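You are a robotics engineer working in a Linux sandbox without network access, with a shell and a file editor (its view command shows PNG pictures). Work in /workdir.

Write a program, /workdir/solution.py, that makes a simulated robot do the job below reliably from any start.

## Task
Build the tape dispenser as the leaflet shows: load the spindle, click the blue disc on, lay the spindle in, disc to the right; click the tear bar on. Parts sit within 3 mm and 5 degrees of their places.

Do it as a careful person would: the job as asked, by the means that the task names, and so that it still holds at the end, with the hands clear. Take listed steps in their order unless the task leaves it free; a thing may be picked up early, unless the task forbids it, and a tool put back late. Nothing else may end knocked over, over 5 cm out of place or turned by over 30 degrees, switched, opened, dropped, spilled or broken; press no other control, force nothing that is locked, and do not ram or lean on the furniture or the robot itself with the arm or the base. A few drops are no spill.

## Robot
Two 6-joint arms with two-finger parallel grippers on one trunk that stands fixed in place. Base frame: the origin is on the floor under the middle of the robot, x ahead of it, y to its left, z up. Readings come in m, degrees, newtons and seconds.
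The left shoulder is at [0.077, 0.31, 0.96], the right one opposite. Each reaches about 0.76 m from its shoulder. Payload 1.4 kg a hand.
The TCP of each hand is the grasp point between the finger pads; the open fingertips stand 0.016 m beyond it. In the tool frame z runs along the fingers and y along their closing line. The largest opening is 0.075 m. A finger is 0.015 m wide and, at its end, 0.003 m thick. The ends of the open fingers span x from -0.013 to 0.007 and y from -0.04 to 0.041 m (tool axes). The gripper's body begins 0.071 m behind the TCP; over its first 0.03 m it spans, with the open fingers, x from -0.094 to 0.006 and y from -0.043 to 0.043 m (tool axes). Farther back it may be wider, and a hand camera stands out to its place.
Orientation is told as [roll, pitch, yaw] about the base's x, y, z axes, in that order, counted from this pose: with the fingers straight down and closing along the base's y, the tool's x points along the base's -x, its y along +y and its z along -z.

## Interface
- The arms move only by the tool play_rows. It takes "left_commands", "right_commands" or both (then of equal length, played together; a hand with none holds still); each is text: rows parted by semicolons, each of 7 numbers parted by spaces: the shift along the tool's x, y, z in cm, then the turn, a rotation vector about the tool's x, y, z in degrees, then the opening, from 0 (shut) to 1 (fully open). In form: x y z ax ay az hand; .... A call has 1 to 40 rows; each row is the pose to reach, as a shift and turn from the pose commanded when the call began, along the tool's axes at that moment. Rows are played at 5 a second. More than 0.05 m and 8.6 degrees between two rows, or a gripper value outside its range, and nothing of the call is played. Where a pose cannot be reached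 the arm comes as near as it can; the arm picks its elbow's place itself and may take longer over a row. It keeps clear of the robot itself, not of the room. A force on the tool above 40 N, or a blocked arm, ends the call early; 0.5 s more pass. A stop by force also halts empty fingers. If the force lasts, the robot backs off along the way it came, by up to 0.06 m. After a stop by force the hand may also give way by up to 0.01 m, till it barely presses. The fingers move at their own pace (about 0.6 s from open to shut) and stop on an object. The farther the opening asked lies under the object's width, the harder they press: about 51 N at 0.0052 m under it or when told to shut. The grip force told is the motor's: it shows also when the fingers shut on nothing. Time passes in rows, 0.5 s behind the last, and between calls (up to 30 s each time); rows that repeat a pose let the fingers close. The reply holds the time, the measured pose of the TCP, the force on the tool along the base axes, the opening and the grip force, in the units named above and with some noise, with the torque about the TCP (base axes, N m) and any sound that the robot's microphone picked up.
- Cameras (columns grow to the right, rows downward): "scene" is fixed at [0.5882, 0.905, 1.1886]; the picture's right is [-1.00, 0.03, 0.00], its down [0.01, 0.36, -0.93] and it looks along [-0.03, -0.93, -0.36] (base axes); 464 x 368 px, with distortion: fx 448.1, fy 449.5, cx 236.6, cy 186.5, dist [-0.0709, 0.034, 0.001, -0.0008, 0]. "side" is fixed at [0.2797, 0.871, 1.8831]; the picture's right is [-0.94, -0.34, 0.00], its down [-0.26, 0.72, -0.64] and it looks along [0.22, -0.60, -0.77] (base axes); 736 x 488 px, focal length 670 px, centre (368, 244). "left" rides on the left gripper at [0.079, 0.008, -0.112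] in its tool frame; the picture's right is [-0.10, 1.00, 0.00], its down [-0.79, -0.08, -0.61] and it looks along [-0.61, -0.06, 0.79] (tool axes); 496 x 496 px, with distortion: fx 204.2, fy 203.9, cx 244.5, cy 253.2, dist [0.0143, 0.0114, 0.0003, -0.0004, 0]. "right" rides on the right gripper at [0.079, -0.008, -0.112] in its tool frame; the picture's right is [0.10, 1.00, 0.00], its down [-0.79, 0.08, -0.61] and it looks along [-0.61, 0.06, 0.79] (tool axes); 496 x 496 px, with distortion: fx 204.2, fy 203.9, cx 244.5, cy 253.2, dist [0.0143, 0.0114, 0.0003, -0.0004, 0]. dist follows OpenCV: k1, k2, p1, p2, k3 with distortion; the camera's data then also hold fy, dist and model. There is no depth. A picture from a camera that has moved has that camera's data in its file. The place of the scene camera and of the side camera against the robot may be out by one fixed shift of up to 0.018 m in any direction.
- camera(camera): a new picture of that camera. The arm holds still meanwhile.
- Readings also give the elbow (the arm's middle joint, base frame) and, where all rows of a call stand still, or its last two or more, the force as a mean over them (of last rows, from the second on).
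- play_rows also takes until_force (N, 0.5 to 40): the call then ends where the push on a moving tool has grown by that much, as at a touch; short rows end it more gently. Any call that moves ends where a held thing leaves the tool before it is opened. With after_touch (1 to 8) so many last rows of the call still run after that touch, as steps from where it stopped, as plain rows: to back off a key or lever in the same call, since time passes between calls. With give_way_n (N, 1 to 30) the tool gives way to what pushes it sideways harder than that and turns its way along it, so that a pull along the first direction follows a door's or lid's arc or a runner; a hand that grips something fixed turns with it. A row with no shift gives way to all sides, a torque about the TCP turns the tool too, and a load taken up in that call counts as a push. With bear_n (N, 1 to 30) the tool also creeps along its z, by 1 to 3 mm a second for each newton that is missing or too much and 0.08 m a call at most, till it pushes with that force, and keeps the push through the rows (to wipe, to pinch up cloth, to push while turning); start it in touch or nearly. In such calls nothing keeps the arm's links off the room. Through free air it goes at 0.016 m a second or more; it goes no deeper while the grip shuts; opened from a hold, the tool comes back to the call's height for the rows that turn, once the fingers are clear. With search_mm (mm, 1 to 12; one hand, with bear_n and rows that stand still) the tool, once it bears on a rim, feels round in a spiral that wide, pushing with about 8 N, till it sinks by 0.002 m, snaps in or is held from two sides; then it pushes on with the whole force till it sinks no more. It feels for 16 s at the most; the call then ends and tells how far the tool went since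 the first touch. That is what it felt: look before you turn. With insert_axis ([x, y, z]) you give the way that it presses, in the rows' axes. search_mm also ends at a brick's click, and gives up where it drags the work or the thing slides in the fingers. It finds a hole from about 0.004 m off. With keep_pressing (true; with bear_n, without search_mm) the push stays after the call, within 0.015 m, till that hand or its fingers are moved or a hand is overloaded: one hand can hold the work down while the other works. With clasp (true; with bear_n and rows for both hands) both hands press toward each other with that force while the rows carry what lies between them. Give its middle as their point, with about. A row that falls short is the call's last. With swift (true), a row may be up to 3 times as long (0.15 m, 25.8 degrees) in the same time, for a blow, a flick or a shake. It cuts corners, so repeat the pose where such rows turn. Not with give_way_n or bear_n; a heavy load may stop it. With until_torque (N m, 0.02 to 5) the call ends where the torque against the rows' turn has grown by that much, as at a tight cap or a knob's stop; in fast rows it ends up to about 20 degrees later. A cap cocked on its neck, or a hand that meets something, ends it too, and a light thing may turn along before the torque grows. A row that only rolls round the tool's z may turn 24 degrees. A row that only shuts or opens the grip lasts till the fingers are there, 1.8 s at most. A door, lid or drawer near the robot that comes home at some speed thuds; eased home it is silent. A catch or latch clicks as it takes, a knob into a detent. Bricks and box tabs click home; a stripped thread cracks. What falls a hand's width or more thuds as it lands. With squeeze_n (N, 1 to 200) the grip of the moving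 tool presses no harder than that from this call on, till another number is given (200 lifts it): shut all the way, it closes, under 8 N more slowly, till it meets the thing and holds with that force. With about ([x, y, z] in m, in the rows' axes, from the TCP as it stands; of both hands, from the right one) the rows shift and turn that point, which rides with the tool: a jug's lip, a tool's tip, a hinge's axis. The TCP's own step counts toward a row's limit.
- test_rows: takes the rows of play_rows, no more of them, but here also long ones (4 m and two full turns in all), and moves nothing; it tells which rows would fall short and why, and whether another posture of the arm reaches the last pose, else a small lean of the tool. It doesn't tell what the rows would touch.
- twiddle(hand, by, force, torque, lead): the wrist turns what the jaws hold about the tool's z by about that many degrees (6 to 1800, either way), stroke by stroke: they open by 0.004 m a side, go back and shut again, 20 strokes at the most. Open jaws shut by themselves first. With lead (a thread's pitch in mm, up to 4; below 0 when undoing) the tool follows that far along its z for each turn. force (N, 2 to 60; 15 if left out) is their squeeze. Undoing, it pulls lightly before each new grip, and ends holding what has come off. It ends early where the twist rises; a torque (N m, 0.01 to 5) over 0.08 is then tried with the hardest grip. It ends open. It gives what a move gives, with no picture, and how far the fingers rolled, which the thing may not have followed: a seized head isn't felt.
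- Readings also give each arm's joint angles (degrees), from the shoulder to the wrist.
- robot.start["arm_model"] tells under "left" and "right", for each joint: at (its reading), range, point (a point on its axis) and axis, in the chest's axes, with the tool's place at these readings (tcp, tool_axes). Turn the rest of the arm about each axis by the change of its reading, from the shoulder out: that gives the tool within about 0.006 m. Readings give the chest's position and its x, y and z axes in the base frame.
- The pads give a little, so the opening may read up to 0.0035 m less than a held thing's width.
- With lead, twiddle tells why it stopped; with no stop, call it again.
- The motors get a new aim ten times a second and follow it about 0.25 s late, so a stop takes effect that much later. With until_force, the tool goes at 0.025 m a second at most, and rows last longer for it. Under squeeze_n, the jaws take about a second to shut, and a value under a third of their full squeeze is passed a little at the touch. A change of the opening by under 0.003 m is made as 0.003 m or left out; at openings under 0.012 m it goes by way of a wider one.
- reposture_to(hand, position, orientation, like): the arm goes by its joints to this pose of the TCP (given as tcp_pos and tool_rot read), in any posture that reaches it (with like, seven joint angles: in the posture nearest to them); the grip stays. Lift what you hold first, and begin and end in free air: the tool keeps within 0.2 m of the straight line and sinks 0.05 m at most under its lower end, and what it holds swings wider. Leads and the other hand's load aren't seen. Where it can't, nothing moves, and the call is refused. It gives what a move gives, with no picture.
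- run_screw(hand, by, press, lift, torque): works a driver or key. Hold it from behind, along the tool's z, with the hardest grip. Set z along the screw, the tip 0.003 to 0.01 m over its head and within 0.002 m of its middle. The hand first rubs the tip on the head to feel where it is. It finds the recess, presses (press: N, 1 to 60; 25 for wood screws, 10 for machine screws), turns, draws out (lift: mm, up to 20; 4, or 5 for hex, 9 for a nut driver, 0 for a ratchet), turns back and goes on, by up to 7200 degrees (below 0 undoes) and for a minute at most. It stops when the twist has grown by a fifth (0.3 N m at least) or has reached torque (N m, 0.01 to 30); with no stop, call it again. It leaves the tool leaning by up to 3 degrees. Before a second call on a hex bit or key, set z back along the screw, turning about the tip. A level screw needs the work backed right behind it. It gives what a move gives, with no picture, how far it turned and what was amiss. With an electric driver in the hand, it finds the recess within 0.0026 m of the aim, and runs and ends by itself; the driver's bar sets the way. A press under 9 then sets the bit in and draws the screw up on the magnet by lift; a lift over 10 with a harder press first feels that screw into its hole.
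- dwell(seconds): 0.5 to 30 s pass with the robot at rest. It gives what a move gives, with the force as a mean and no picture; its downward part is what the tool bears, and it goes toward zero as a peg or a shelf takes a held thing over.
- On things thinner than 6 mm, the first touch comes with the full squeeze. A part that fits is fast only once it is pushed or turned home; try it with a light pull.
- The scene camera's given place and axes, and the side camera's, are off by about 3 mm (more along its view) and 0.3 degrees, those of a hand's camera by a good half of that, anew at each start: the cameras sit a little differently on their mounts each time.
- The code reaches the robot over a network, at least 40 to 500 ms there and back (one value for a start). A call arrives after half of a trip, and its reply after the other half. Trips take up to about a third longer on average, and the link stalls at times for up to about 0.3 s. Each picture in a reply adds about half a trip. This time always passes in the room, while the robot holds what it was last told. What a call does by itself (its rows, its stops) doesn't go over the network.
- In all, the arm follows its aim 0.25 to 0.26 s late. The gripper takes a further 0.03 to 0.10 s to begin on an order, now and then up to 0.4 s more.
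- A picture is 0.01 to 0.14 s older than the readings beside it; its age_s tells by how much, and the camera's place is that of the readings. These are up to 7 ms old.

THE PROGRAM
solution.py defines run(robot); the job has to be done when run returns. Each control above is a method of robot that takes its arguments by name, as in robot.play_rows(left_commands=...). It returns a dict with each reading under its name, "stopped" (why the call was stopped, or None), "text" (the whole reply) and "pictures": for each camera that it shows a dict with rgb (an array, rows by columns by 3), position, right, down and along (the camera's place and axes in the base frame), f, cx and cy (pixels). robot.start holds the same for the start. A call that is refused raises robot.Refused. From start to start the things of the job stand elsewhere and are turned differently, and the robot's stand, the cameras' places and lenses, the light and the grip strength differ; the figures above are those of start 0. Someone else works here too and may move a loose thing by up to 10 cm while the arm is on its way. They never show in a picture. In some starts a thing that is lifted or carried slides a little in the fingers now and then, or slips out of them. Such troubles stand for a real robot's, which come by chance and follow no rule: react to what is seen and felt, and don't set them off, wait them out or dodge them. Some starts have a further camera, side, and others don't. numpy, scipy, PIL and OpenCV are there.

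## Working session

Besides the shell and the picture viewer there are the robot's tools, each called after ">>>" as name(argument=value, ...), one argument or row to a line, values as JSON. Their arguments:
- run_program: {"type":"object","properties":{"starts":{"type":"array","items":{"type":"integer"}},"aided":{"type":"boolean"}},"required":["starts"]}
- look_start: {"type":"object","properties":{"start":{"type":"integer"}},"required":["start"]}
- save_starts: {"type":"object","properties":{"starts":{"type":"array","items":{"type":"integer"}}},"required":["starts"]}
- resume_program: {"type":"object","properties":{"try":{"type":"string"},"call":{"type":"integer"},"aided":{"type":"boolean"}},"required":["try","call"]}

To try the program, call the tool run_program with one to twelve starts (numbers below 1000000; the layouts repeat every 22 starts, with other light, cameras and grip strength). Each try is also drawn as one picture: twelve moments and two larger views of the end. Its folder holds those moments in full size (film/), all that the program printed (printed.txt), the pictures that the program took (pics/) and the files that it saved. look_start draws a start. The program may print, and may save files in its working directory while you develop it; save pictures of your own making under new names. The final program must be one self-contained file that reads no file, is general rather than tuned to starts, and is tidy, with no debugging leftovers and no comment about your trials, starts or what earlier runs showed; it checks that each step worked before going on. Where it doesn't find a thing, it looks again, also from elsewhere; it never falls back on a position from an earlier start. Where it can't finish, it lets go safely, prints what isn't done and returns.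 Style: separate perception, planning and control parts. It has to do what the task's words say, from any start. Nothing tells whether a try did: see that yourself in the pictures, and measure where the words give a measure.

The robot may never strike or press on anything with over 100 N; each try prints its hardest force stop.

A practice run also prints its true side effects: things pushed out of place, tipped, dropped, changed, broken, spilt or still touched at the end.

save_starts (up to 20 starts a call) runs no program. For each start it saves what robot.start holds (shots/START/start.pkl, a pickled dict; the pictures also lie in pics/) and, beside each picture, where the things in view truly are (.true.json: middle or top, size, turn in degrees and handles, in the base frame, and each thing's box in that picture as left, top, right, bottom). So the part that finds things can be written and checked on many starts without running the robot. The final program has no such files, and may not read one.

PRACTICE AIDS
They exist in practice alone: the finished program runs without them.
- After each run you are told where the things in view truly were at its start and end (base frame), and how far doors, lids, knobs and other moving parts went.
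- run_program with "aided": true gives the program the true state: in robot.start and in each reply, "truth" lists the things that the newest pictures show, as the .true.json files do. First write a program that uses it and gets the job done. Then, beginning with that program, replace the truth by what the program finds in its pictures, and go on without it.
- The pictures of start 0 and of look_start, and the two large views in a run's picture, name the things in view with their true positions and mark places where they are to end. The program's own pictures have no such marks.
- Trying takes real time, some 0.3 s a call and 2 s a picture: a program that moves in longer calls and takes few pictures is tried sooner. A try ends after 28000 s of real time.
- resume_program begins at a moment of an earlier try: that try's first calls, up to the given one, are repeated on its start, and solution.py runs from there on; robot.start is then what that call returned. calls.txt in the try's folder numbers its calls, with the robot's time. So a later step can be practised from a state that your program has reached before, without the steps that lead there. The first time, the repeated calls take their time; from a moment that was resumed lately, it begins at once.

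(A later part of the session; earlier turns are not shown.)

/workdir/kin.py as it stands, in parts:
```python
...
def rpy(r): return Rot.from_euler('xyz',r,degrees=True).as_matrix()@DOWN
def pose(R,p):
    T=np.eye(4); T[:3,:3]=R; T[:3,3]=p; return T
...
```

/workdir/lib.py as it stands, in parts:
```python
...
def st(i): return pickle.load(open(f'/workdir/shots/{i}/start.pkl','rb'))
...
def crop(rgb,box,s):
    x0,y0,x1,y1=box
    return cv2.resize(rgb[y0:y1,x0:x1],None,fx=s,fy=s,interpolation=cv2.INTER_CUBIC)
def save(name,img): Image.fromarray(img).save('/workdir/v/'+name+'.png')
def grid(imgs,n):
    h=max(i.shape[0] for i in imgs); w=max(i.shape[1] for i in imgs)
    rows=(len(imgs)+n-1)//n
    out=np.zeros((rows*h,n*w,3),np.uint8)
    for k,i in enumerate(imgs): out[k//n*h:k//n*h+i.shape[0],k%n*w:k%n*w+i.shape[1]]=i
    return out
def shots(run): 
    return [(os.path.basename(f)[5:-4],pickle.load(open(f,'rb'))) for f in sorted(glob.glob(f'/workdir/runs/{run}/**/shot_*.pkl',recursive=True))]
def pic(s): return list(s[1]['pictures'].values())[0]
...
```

View /workdir/v/a.png

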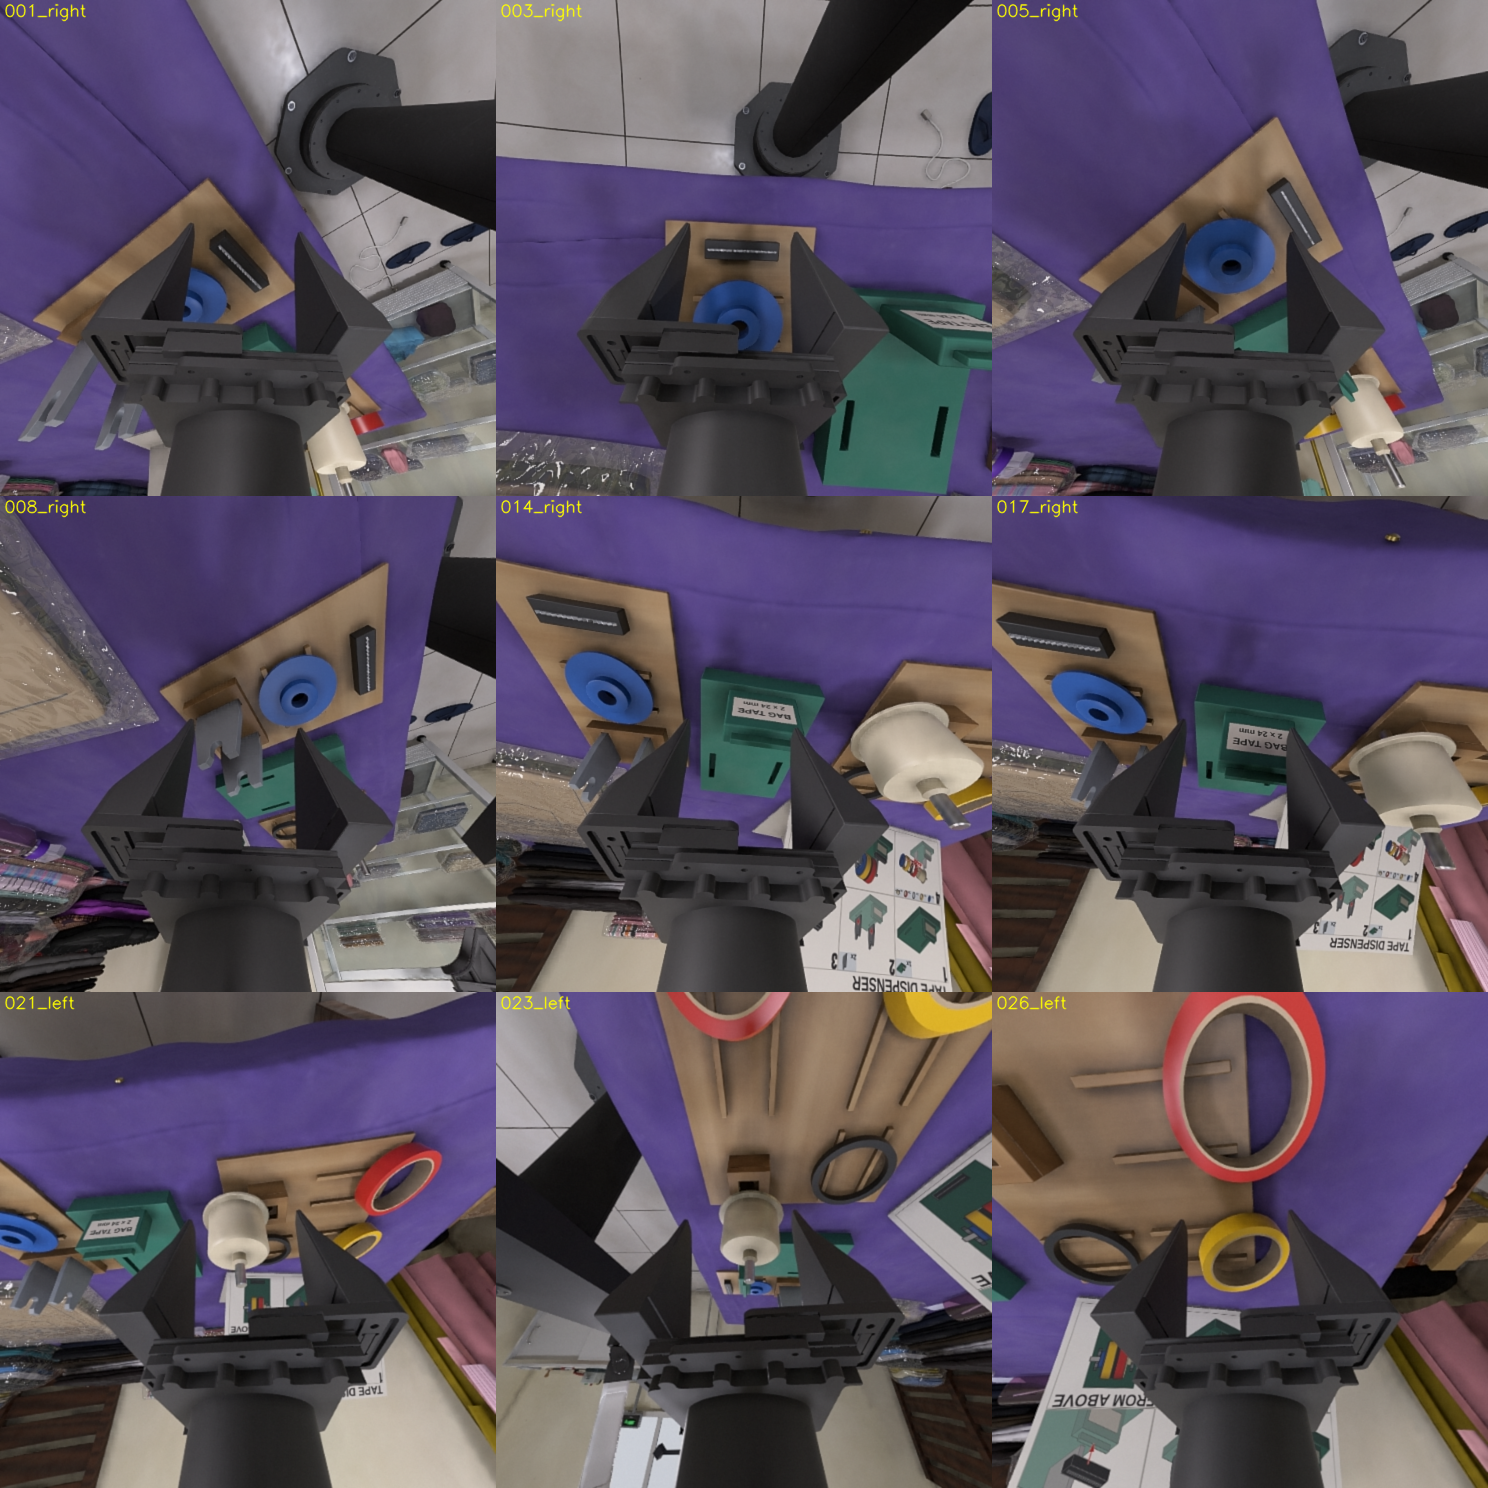

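```bash
cd /workdir; df -h . | tail -1; du -sh runs/* shots; ls runs/004_start0/pics | head -12; ls runs/004_start0/film; python -c "
from lib import *
S=shots('004_start0'); import glob
fs=sorted(glob.glob('runs/004_start0/pics/*.png')); print(len(fs),len(S))
for f in fs[:7]:
    a=np.array(Image.open(f)); print(f,a.shape,[k for k,s in enumerate(S[:5]) if pic(s)['rgb'].shape==a.shape and (pic(s)['rgb']==a).all()])
print(S[0][1].keys()); print(S[0][1]['text'])
import scipy,sys; print(np.__version__,scipy.__version__,cv2.__version__,sys.version)
print(st(0)['arm_model']['left']); print(st(0)['text'])
"; cat runs/004_start0/pics/$(ls runs/004_start0/pics | grep json | sed -n 6p)
```

```text
/dev/vda        252G  1.8G   80G   3% /
1.6M	runs/003_start1
39M	runs/004_start0
32M	runs/005_start2
62M	runs/006_start3
63M	runs/006_start5
178M	shots
000_left.json
000_left.png
000_right.json
000_right.png
000_scene.json
000_scene.png
000_side.json
000_side.png
002_right.json
002_right.png
005_right.json
005_right.png
00_0s.png
01_5s.png
02_19s.png
03_24s.png
04_31s.png
05_36s.png
06_47s.png
07_54s.png
08_66s.png
09_74s.png
10_79s.png
11_81s.png
36 32
runs/004_start0/pics/000_left.png (496, 496, 3) []
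runs/004_start0/pics/000_right.png (496, 496, 3) []
runs/004_start0/pics/000_scene.png (368, 464, 3) []
runs/004_start0/pics/000_side.png (488, 736, 3) []
runs/004_start0/pics/002_right.png (496, 496, 3) [0]
runs/004_start0/pics/005_right.png (496, 496, 3) [1]
runs/004_start0/pics/007_right.png (496, 496, 3) [2]
dict_keys(['stopped', 'text', 'taken', 'truth', 'pictures'])
taken
2.3.5 1.16.1 4.12.0 3.13.15 (main, Aug  5 2026, 12:25:43) [GCC 15.3.0]
{'at': [-31.56, 4.84, 0.0, 99.68, 75.94, 90.4, -31.04], 'range': [[-148.0, 173.0], [-88.0, 118.0], [0.0, 0.0], [2.0, 175.0], [-88.0, 88.0], [2.0, 178.0], [-118.0, 118.0]], 'point': [[0.06, 0.3, -0.0409], [0.0771, 0.3104, 0.0], [0.0771, 0.3104, 0.0], [0.096, 0.3221, 0.2631], [0.311, 0.4541, 0.2597], [0.3441, 0.4745, 0.1854], [0.3101, 0.4539, 0.1504]], 'axis': [[0.0, 0.0, -1.0], [-0.5234, 0.8521, 0.0], [0.0, 0.0, 0.0], [-0.5234, 0.8521, 0.0], [-0.5234, 0.8521, 0.0], [0.8521, 0.5234, -0.0081], [0.0105, -0.0017, 0.9999]], 'slides': [False, False, False, False, False, False, False], 'tcp': [0.2647, 0.4537, 0.0199], 'tool_axes': [[-0.9999, -0.0091, 0.0105], [-0.009, 1.0, 0.0018], [-0.0105, 0.0017, -0.9999]]}
time_s: 0.0
left_tcp_pos: [0.2648, 0.4539, 0.9799]
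left_tool_rot: [0.1, 0.6, 0.5]
left_contact_force: [0.9, -0.2, -0.4]
left_torque: [-0.02, -0.01, 0.01]
left_opening: 0.0749
left_gripper_force: 0.1
left_joint angles: [-31.6, 4.8, 0.0, 99.7, 75.9, 90.4, -31.0]
left_elbow: [0.0959, 0.322, 1.223]
right_tcp_pos: [0.2541, -0.4656, 1.0223]
right_tool_rot: [-0.3, 0.0, -0.6]
right_contact_force: [0.6, -0.8, -0.1]
right_torque: [-0.01, 0.01, 0.03]
right_opening: 0.0749
right_gripper_force: 0.0
right_joint angles: [-34.7, 4.4, 0.0, 90.4, 85.0, 90.2, -34.1]
right_elbow: [0.0931, -0.323, 1.2229]
chest position: [-0.0, -0.0003, 0.96]
chest axes: [[1.0, -0.0002, 0.0], [0.0002, 1.0, 0.0], [0.0, 0.0, 1.0]]
{"position": [0.2992, -0.3138, 0.9143], "right": [-0.82, 0.5724, 0.0106], "down": [0.4585, 0.6456, 0.6108], "along": [0.3428, 0.5057, -0.7917], "f": 204.2, "cx": 244.5, "cy": 253.2, "fy": 203.9, "dist": [0.0143, 0.0114, 0.0003, -0.0004, 0], "model": "radial", "age_s": 0.034}
```

```bash
cd /workdir; python -c "
from lib import *
from kin import *
from scipy.spatial.transform import Rotation as Rot
np.set_printoptions(precision=4,suppress=True,linewidth=200)
for i in range(0,40,5):
    s=st(i)
    for side in ('left','right'):
        p=s['pictures'][side]; C=pose(np.array([p['right'],p['down'],p['along']]).T,p['position']); T=pose(rpy(s[side+'_tool_rot']),s[side+'_tcp_pos'])
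        M=np.linalg.inv(T)@C; print(i,side,M[:3,3],M[:3,2],p['f'],p['cx'],p['cy'],p['dist'][:2],s['chest position'],s[side+'_tcp_pos'])
for side in ('left','right'):
    m=np.mean([st(i)['pictures'][side]['rgb'] for i in range(40)],0); 
    globals()[side]=m
save('a',grid([np.clip(crop(x,(60,190,440,420),2.5)*2,0,255).astype('u1') for x in (left,right)],1))
"
```

```text
0 left [ 0.0793  0.0072 -0.1123] [-0.6088 -0.0588  0.7911] 204.2 244.5 253.2 [0.0143 0.0114] [-0.0, -0.0003, 0.96] [0.2648, 0.4539, 0.9799]
0 right [ 0.0795 -0.0077 -0.1125] [-0.6088  0.0602  0.791 ] 204.2 244.5 253.2 [0.0143 0.0114] [-0.0, -0.0003, 0.96] [0.2541, -0.4656, 1.0223]
5 left [ 0.0791  0.0074 -0.1122] [-0.6084 -0.0619  0.7912] 204.2 244.5 253.2 [0.0143 0.0114] [0.0, -0.0, 0.9598] [0.3155, 0.1134, 0.983]
5 right [ 0.0792 -0.0078 -0.1124] [-0.6073  0.0574  0.7924] 204.2 244.5 253.2 [0.0143 0.0114] [0.0, -0.0, 0.9598] [0.2575, -0.4618, 1.0055]
10 left [ 0.0795  0.0076 -0.112 ] [-0.61   -0.0613  0.7901] 204.2 244.5 253.2 [0.0143 0.0114] [-0.0001, -0.0001, 0.96] [0.2565, 0.0923, 1.0123]
10 right [ 0.0794 -0.0078 -0.1122] [-0.6099  0.0582  0.7903] 204.2 244.5 253.2 [0.0143 0.0114] [-0.0001, -0.0001, 0.96] [0.3002, -0.1467, 0.9822]
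15 left [ 0.0787  0.0082 -0.1121] [-0.6101 -0.0607  0.79  ] 204.2 244.5 253.2 [0.0143 0.0114] [0.0001, 0.0001, 0.9599] [0.2685, 0.059, 0.9828]
15 right [ 0.0787 -0.0079 -0.1121] [-0.6095  0.0604  0.7904] 204.2 244.5 253.2 [0.0143 0.0114] [0.0001, 0.0001, 0.9599] [0.3416, -0.1992, 0.983]
20 left [ 0.079   0.008  -0.1122] [-0.6081 -0.0596  0.7915] 204.2 244.5 253.2 [0.0143 0.0114] [0.0001, 0.0, 0.9598] [0.2867, 0.4169, 0.981]
20 right [ 0.0787 -0.0075 -0.1125] [-0.608   0.0597  0.7916] 204.2 244.5 253.2 [0.0143 0.0114] [0.0001, 0.0, 0.9598] [0.2243, -0.4994, 0.9827]
25 left [ 0.0784  0.0078 -0.1122] [-0.6092 -0.0596  0.7908] 204.2 244.5 253.2 [0.0143 0.0114] [0.0, 0.0002, 0.96] [0.2978, 0.1557, 1.0301]
25 right [ 0.0785 -0.0078 -0.1122] [-0.6096  0.0593  0.7905] 204.2 244.5 253.2 [0.0143 0.0114] [0.0, 0.0002, 0.96] [0.2684, -0.061, 0.9831]
30 left [ 0.0792  0.0074 -0.112 ] [-0.6093 -0.0596  0.7907] 204.2 244.5 253.2 [0.0143 0.0114] [-0.0, 0.0001, 0.9598] [0.2926, 0.4056, 0.9809]
30 right [ 0.0794 -0.0082 -0.1126] [-0.6099  0.0609  0.7901] 204.2 244.5 253.2 [0.0143 0.0114] [-0.0, 0.0001, 0.9598] [0.2138, -0.505, 1.015]
35 left [ 0.0792  0.0081 -0.1123] [-0.6095 -0.0584  0.7907] 204.2 244.5 253.2 [0.0143 0.0114] [-0.0001, -0.0002, 0.9599] [0.3106, 0.1217, 0.9832]
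35 right [ 0.0787 -0.007  -0.1124] [-0.6087  0.0598  0.7911] 204.2 244.5 253.2 [0.0143 0.0114] [-0.0001, -0.0002, 0.9599] [0.2675, -0.4466, 0.9803]
```

View /workdir/v/a.png

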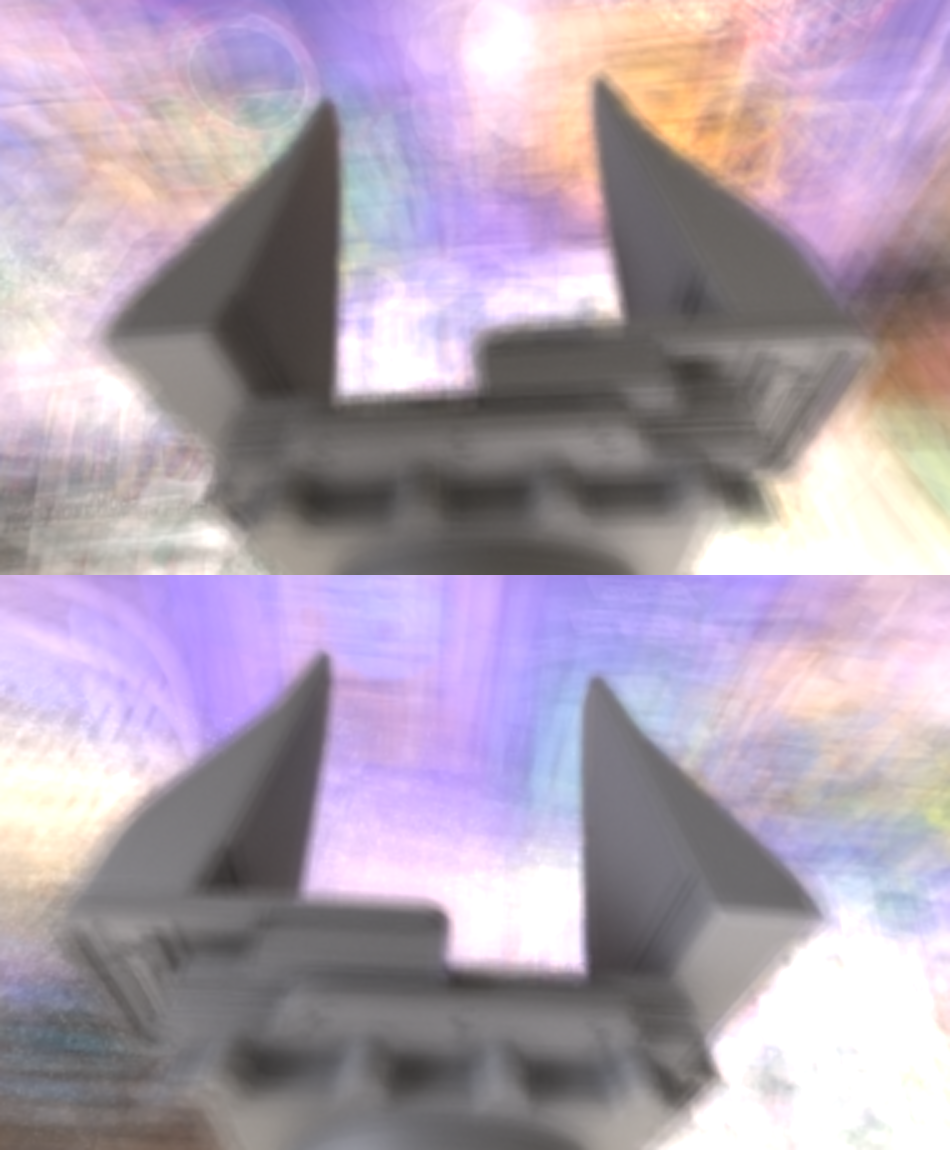

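```bash
mkdir -p /workdir/src /workdir/dev; cd /workdir; cat > src/a_geometry.py <<'EOF'
"""Builds the tape dispenser with two arms and their hand cameras.

Geometry    poses, solid shapes, the parts, the hand and the arm
Perception  one filter over all parts and the arms' errors, fed by edges in the pictures
Planning    grips, resting places and collision-free paths
Control     arm moves, picking, fitting, and the job's steps with their checks
"""
import cv2
import numpy as np
from scipy.spatial import ConvexHull
from scipy.spatial.transform import Rotation

# ======================================================================================
# Geometry
# ======================================================================================

MM = 1e-3
DEG = np.pi / 180
X, Y, Z = np.eye(3)
SIDES = ("left", "right")
SIGN = {"left": 1, "right": -1}
DOWN = np.diag([-1.0, 1.0, -1.0])


def unit(v):
    return v / np.linalg.norm(v, axis=-1, keepdims=True)


def rotation(vector):
    return Rotation.from_rotvec(vector).as_matrix()


def pose(R=np.eye(3), p=(0, 0, 0)):
    """A 4 x 4 pose, or a stack of them."""
    R, p = np.asarray(R, float), np.asarray(p, float)
    T = np.zeros(np.broadcast_shapes(R.shape[:-2], p.shape[:-1]) + (4, 4))
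    T[..., :3, :3], T[..., :3, 3], T[..., 3, 3] = R, p, 1
    return T


def shift(x=0.0, y=0.0, z=0.0):
    return pose(p=np.stack(np.broadcast_arrays(x, y, z), -1))


def turn(axis, degrees):
    return pose(rotation(np.multiply.outer(np.asarray(degrees) * DEG, axis)))


def inverse(T):
    R = np.swapaxes(T[..., :3, :3], -1, -2)
    return pose(R, -(R @ T[..., :3, 3:])[..., 0])


def apply(T, points):
    return points @ np.swapaxes(T[..., :3, :3], -1, -2) + T[..., None, :3, 3]


def twist_of(T):
    """The shift and the rotation vector of a pose."""
    return np.concatenate([T[..., :3, 3], Rotation.from_matrix(T[..., :3, :3]).as_rotvec()], -1)


def pose_of(twist):
    return pose(rotation(twist[..., 3:]), twist[..., :3])


def adjoint(T):
    """Carries a small twist from the frame T into the frame that T is given in."""
    R = T[:3, :3]
    return np.block([[R, np.cross(T[:3, 3], R.T).T], [np.zeros((3, 3)), R]])


def angle_between(a, b):
    return np.arccos(np.clip(np.sum(unit(a) * unit(b), -1), -1, 1)) / DEG


def tool_pose(position, roll_pitch_yaw):
    return pose(Rotation.from_euler("xyz", roll_pitch_yaw, degrees=True).as_matrix() @ DOWN, position)


class Kinematics:
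    """One arm: base turn, shoulder, elbow, wrist pitch, wrist yaw and roll."""

    UPPER, FORE, FORE_OFFSET, WRIST, SHOULDER = 0.264, 0.245, 0.06, 0.074, 0.02
    TOOL = np.array([0.044, 0, 0.1663])
    LINKS = np.array([[0, 0, 0], [SHOULDER, 0, 0], [0, 0, UPPER], [-FORE_OFFSET, 0, FORE], [0, 0, WRIST], [0, 0, 0]])
    AXES = np.array([Z, Y, Y, Y, -X, Z])
    LIMITS = np.array([[-140, 140], [-88, 118], [2, 175], [-88, 88], [-88, 88], [-118, 118]]) * DEG

    def __init__(self, start, side):
        points = start["arm_model"][side]["point"]
        self.root = np.array([*points[0][:2], points[1][2]]) + start["chest position"]

    def chain(self, q):
        """The tool's pose, and each joint's point and axis, for one set of angles or a stack."""
        q = np.asarray(q)
        R = np.broadcast_to(np.eye(3), q.shape[:-1] + (3, 3))
        p, points, axes = self.root, [], []
        for j, (link, axis) in enumerate(zip(self.LINKS, self.AXES)):
            p = p + R @ link
            points.append(p)
            axes.append(R @ axis)
            R = R @ rotation(np.multiply.outer(q[..., j], axis))
        return pose(R, p + R @ self.TOOL), np.stack(points, -2), np.stack(axes, -2)

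    def forward(self, q):
        return self.chain(q)[0]

    def jacobian(self, q, point):
        """How a point that rides with the tool shifts, and how the tool turns, with each joint."""
        _, points, axes = self.chain(q)
        return np.r_[np.cross(axes, point - points).T, axes.T]

    def solve(self, T):
        """The angles for a pose or a stack. Out of reach, the elbow comes out beyond straight."""
        wrist = T[..., :3, 3] - T[..., :3, :3] @ self.TOOL - self.root
        base = np.arctan2(wrist[..., 1], wrist[..., 0])
        R = rotation(np.multiply.outer(-base, Z)) @ T[..., :3, :3]
        yaw = np.arcsin(np.clip(R[..., 1, 2], -1, 1))
        pitch = np.arctan2(R[..., 0, 2], R[..., 2, 2]) % (2 * np.pi)
        roll = np.arctan2(R[..., 1, 0], R[..., 1, 1])
        out = np.hypot(wrist[..., 0], wrist[..., 1]) - self.SHOULDER - self.WRIST * np.sin(pitch)
        up = wrist[..., 2] - self.WRIST * np.cos(pitch)
        fore, crook = np.hypot(self.FORE, self.FORE_OFFSET), np.arctan2(self.FORE_OFFSET, self.FORE)
        bend = np.arccos(np.clip((out**2 + up**2 - self.UPPER**2 - fore**2) / (2 * self.UPPER * fore), -1, 1))
        shoulder = np.arctan2(out, up) - np.arctan2(fore * np.sin(bend), self.UPPER + fore * np.cos(bend))
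        return np.stack([base, shoulder, bend + crook, pitch - shoulder - bend - crook, yaw, roll], -1)

    def margin(self, q):
        """Degrees left to the nearest joint limit or to a stretched elbow."""
        limits = self.LIMITS.copy()
        limits[2, 0] = 30 * DEG
        return np.minimum(q - limits[:, 0], limits[:, 1] - q).min(-1) / DEG
EOF
cat > dev/rec.py <<'EOF'


# ---- development harness ----
import pickle as _pickle, time as _time, traceback as _tb
class Recorder:
    def __init__(s, robot):
        s._r = robot; s.start = robot.start; s.Refused = robot.Refused; s.log = [('start', {}, dict(robot.start))]
    def __getattr__(s, name):
        f = getattr(s._r, name)
        def call(**kw):
            try:
                rep = f(**kw)
            except s.Refused as e:
                s.log.append((name, kw, {'refused': str(e)})); raise
            s.log.append((name, kw, dict(rep))); return rep
        return call
    def save(s):
        with open('log.pkl', 'wb') as f: _pickle.dump(s.log, f)
EOF
cat > dev/survey.py <<'EOF'
def run(robot):
    robot = Recorder(robot); K = {s: Kinematics(robot.start, s) for s in SIDES}
    cmd = {s: tool_pose(robot.start[s + '_tcp_pos'], robot.start[s + '_tool_rot']) for s in SIDES}
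    def go(**goals):
        n = 1; Q = {}
        for s, G in goals.items():
            Q[s] = K[s].solve(cmd[s]), K[s].solve(G); d = twist_of(inverse(cmd[s]) @ G)
            assert K[s].margin(Q[s][1]) > 0, (s, Q[s][1] / DEG)
            n = max(n, int(np.linalg.norm(d[:3]) / 0.035) + 1, int(np.linalg.norm(d[3:]) / DEG / 6.5) + 1)
        kw = {}
        for s in goals:
            path = K[s].forward(np.linspace(*Q[s], n + 1)[1:]); d = twist_of(inverse(cmd[s]) @ path)
            kw[s + '_commands'] = ';'.join(' '.join('%.4f' % x for x in np.r_[r[:3] * 100, r[3:] / DEG, 1]) for r in [*d, d[-1]])
            cmd[s] = path[-1]
        rep = robot.play_rows(**kw); print(rep['stopped'], [np.round((rep[s + '_tcp_pos'] - cmd[s][:3, 3]) * 1000, 1) for s in goals])
    P = lambda s, x, y, z, pitch, yaw: tool_pose([x, SIGN[s] * y, z], [0, pitch, -SIGN[s] * yaw])
    go(**{s: P(s, 0.26, 0.22, 1.07, -25, 0) for s in SIDES})
    for s in SIDES: robot.camera(camera=s)
    go(**{s: P(s, 0.26, 0.40, 1.03, -20, 25) for s in SIDES})
    for s in SIDES: robot.camera(camera=s)
    for s in SIDES:
        go(**{s: P(s, 0.38, 0.08, 1.0, -15, 15)}); robot.camera(camera=s)
        go(**{s: P(s, 0.42, 0.25, 0.99, -10, -10)}); robot.camera(camera=s)
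        go(**{s: P(s, 0.26, 0.40, 1.03, -20, 25)})
    robot.save()
    try: print(open('/workdir/lib.py').readline())
    except Exception as e: print('no read', e)
    import os; print(os.getcwd(), os.cpu_count())
    t = _time.process_time(); A = np.random.rand(200000, 3)
    for _ in range(50): (A @ np.eye(3)).max(1)
    print('bench', _time.process_time() - t)
EOF
cat src/a_geometry.py dev/rec.py dev/survey.py > solution.py; python - <<'EOF'
import sys; sys.path.insert(0,'/workdir')
from solution import *
import lib
np.set_printoptions(precision=1,suppress=True)
s0=lib.st(0); K=Kinematics(s0,'left')
for a in [(0.26,0.22,1.07,-25,0),(0.26,0.40,1.03,-20,25),(0.38,0.08,1.0,-15,15),(0.42,0.25,0.99,-10,-10)]:
    T=tool_pose(a[:3],[0,a[3],-a[4]]); q=K.solve(T); print(q/DEG,K.margin(q),np.abs(K.forward(q)-T).max())
print(K.solve(tool_pose(s0['left_tcp_pos'],s0['left_tool_rot']))/DEG)
import time
t = time.process_time(); A = np.random.rand(200000, 3)
for _ in range(50): (A @ np.eye(3)).max(1)
print('bench', time.process_time() - t)
EOF
```

```text
[-25.2 -20.6 100.9  76.8  10.4 -23.1] 11.201125801363675 3.885780586188048e-16
[ 29.9 -14.5 104.9  77.7 -16.2  53.2] 10.250488648453798 1.671558491096454e-16
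[-34.5  22.4  72.4  71.1   5.  -18.9] 16.90099254185905 2.220446049250313e-16
[ -7.2  20.9  76.5  73.    2.9 -16.9] 15.00349284661512 2.220446049250313e-16
[31.6  4.9 99.6 76.   0.4 31.1]
bench 0.910966551
```

```bash
cd /workdir; tail -5 solution.py; ls runs
```

```text
    except Exception as e: print('no read', e)
    import os; print(os.getcwd(), os.cpu_count())
    t = _time.process_time(); A = np.random.rand(200000, 3)
    for _ in range(50): (A @ np.eye(3)).max(1)
    print('bench', _time.process_time() - t)
003_start1
004_start0
005_start2
006_start3
006_start5
```

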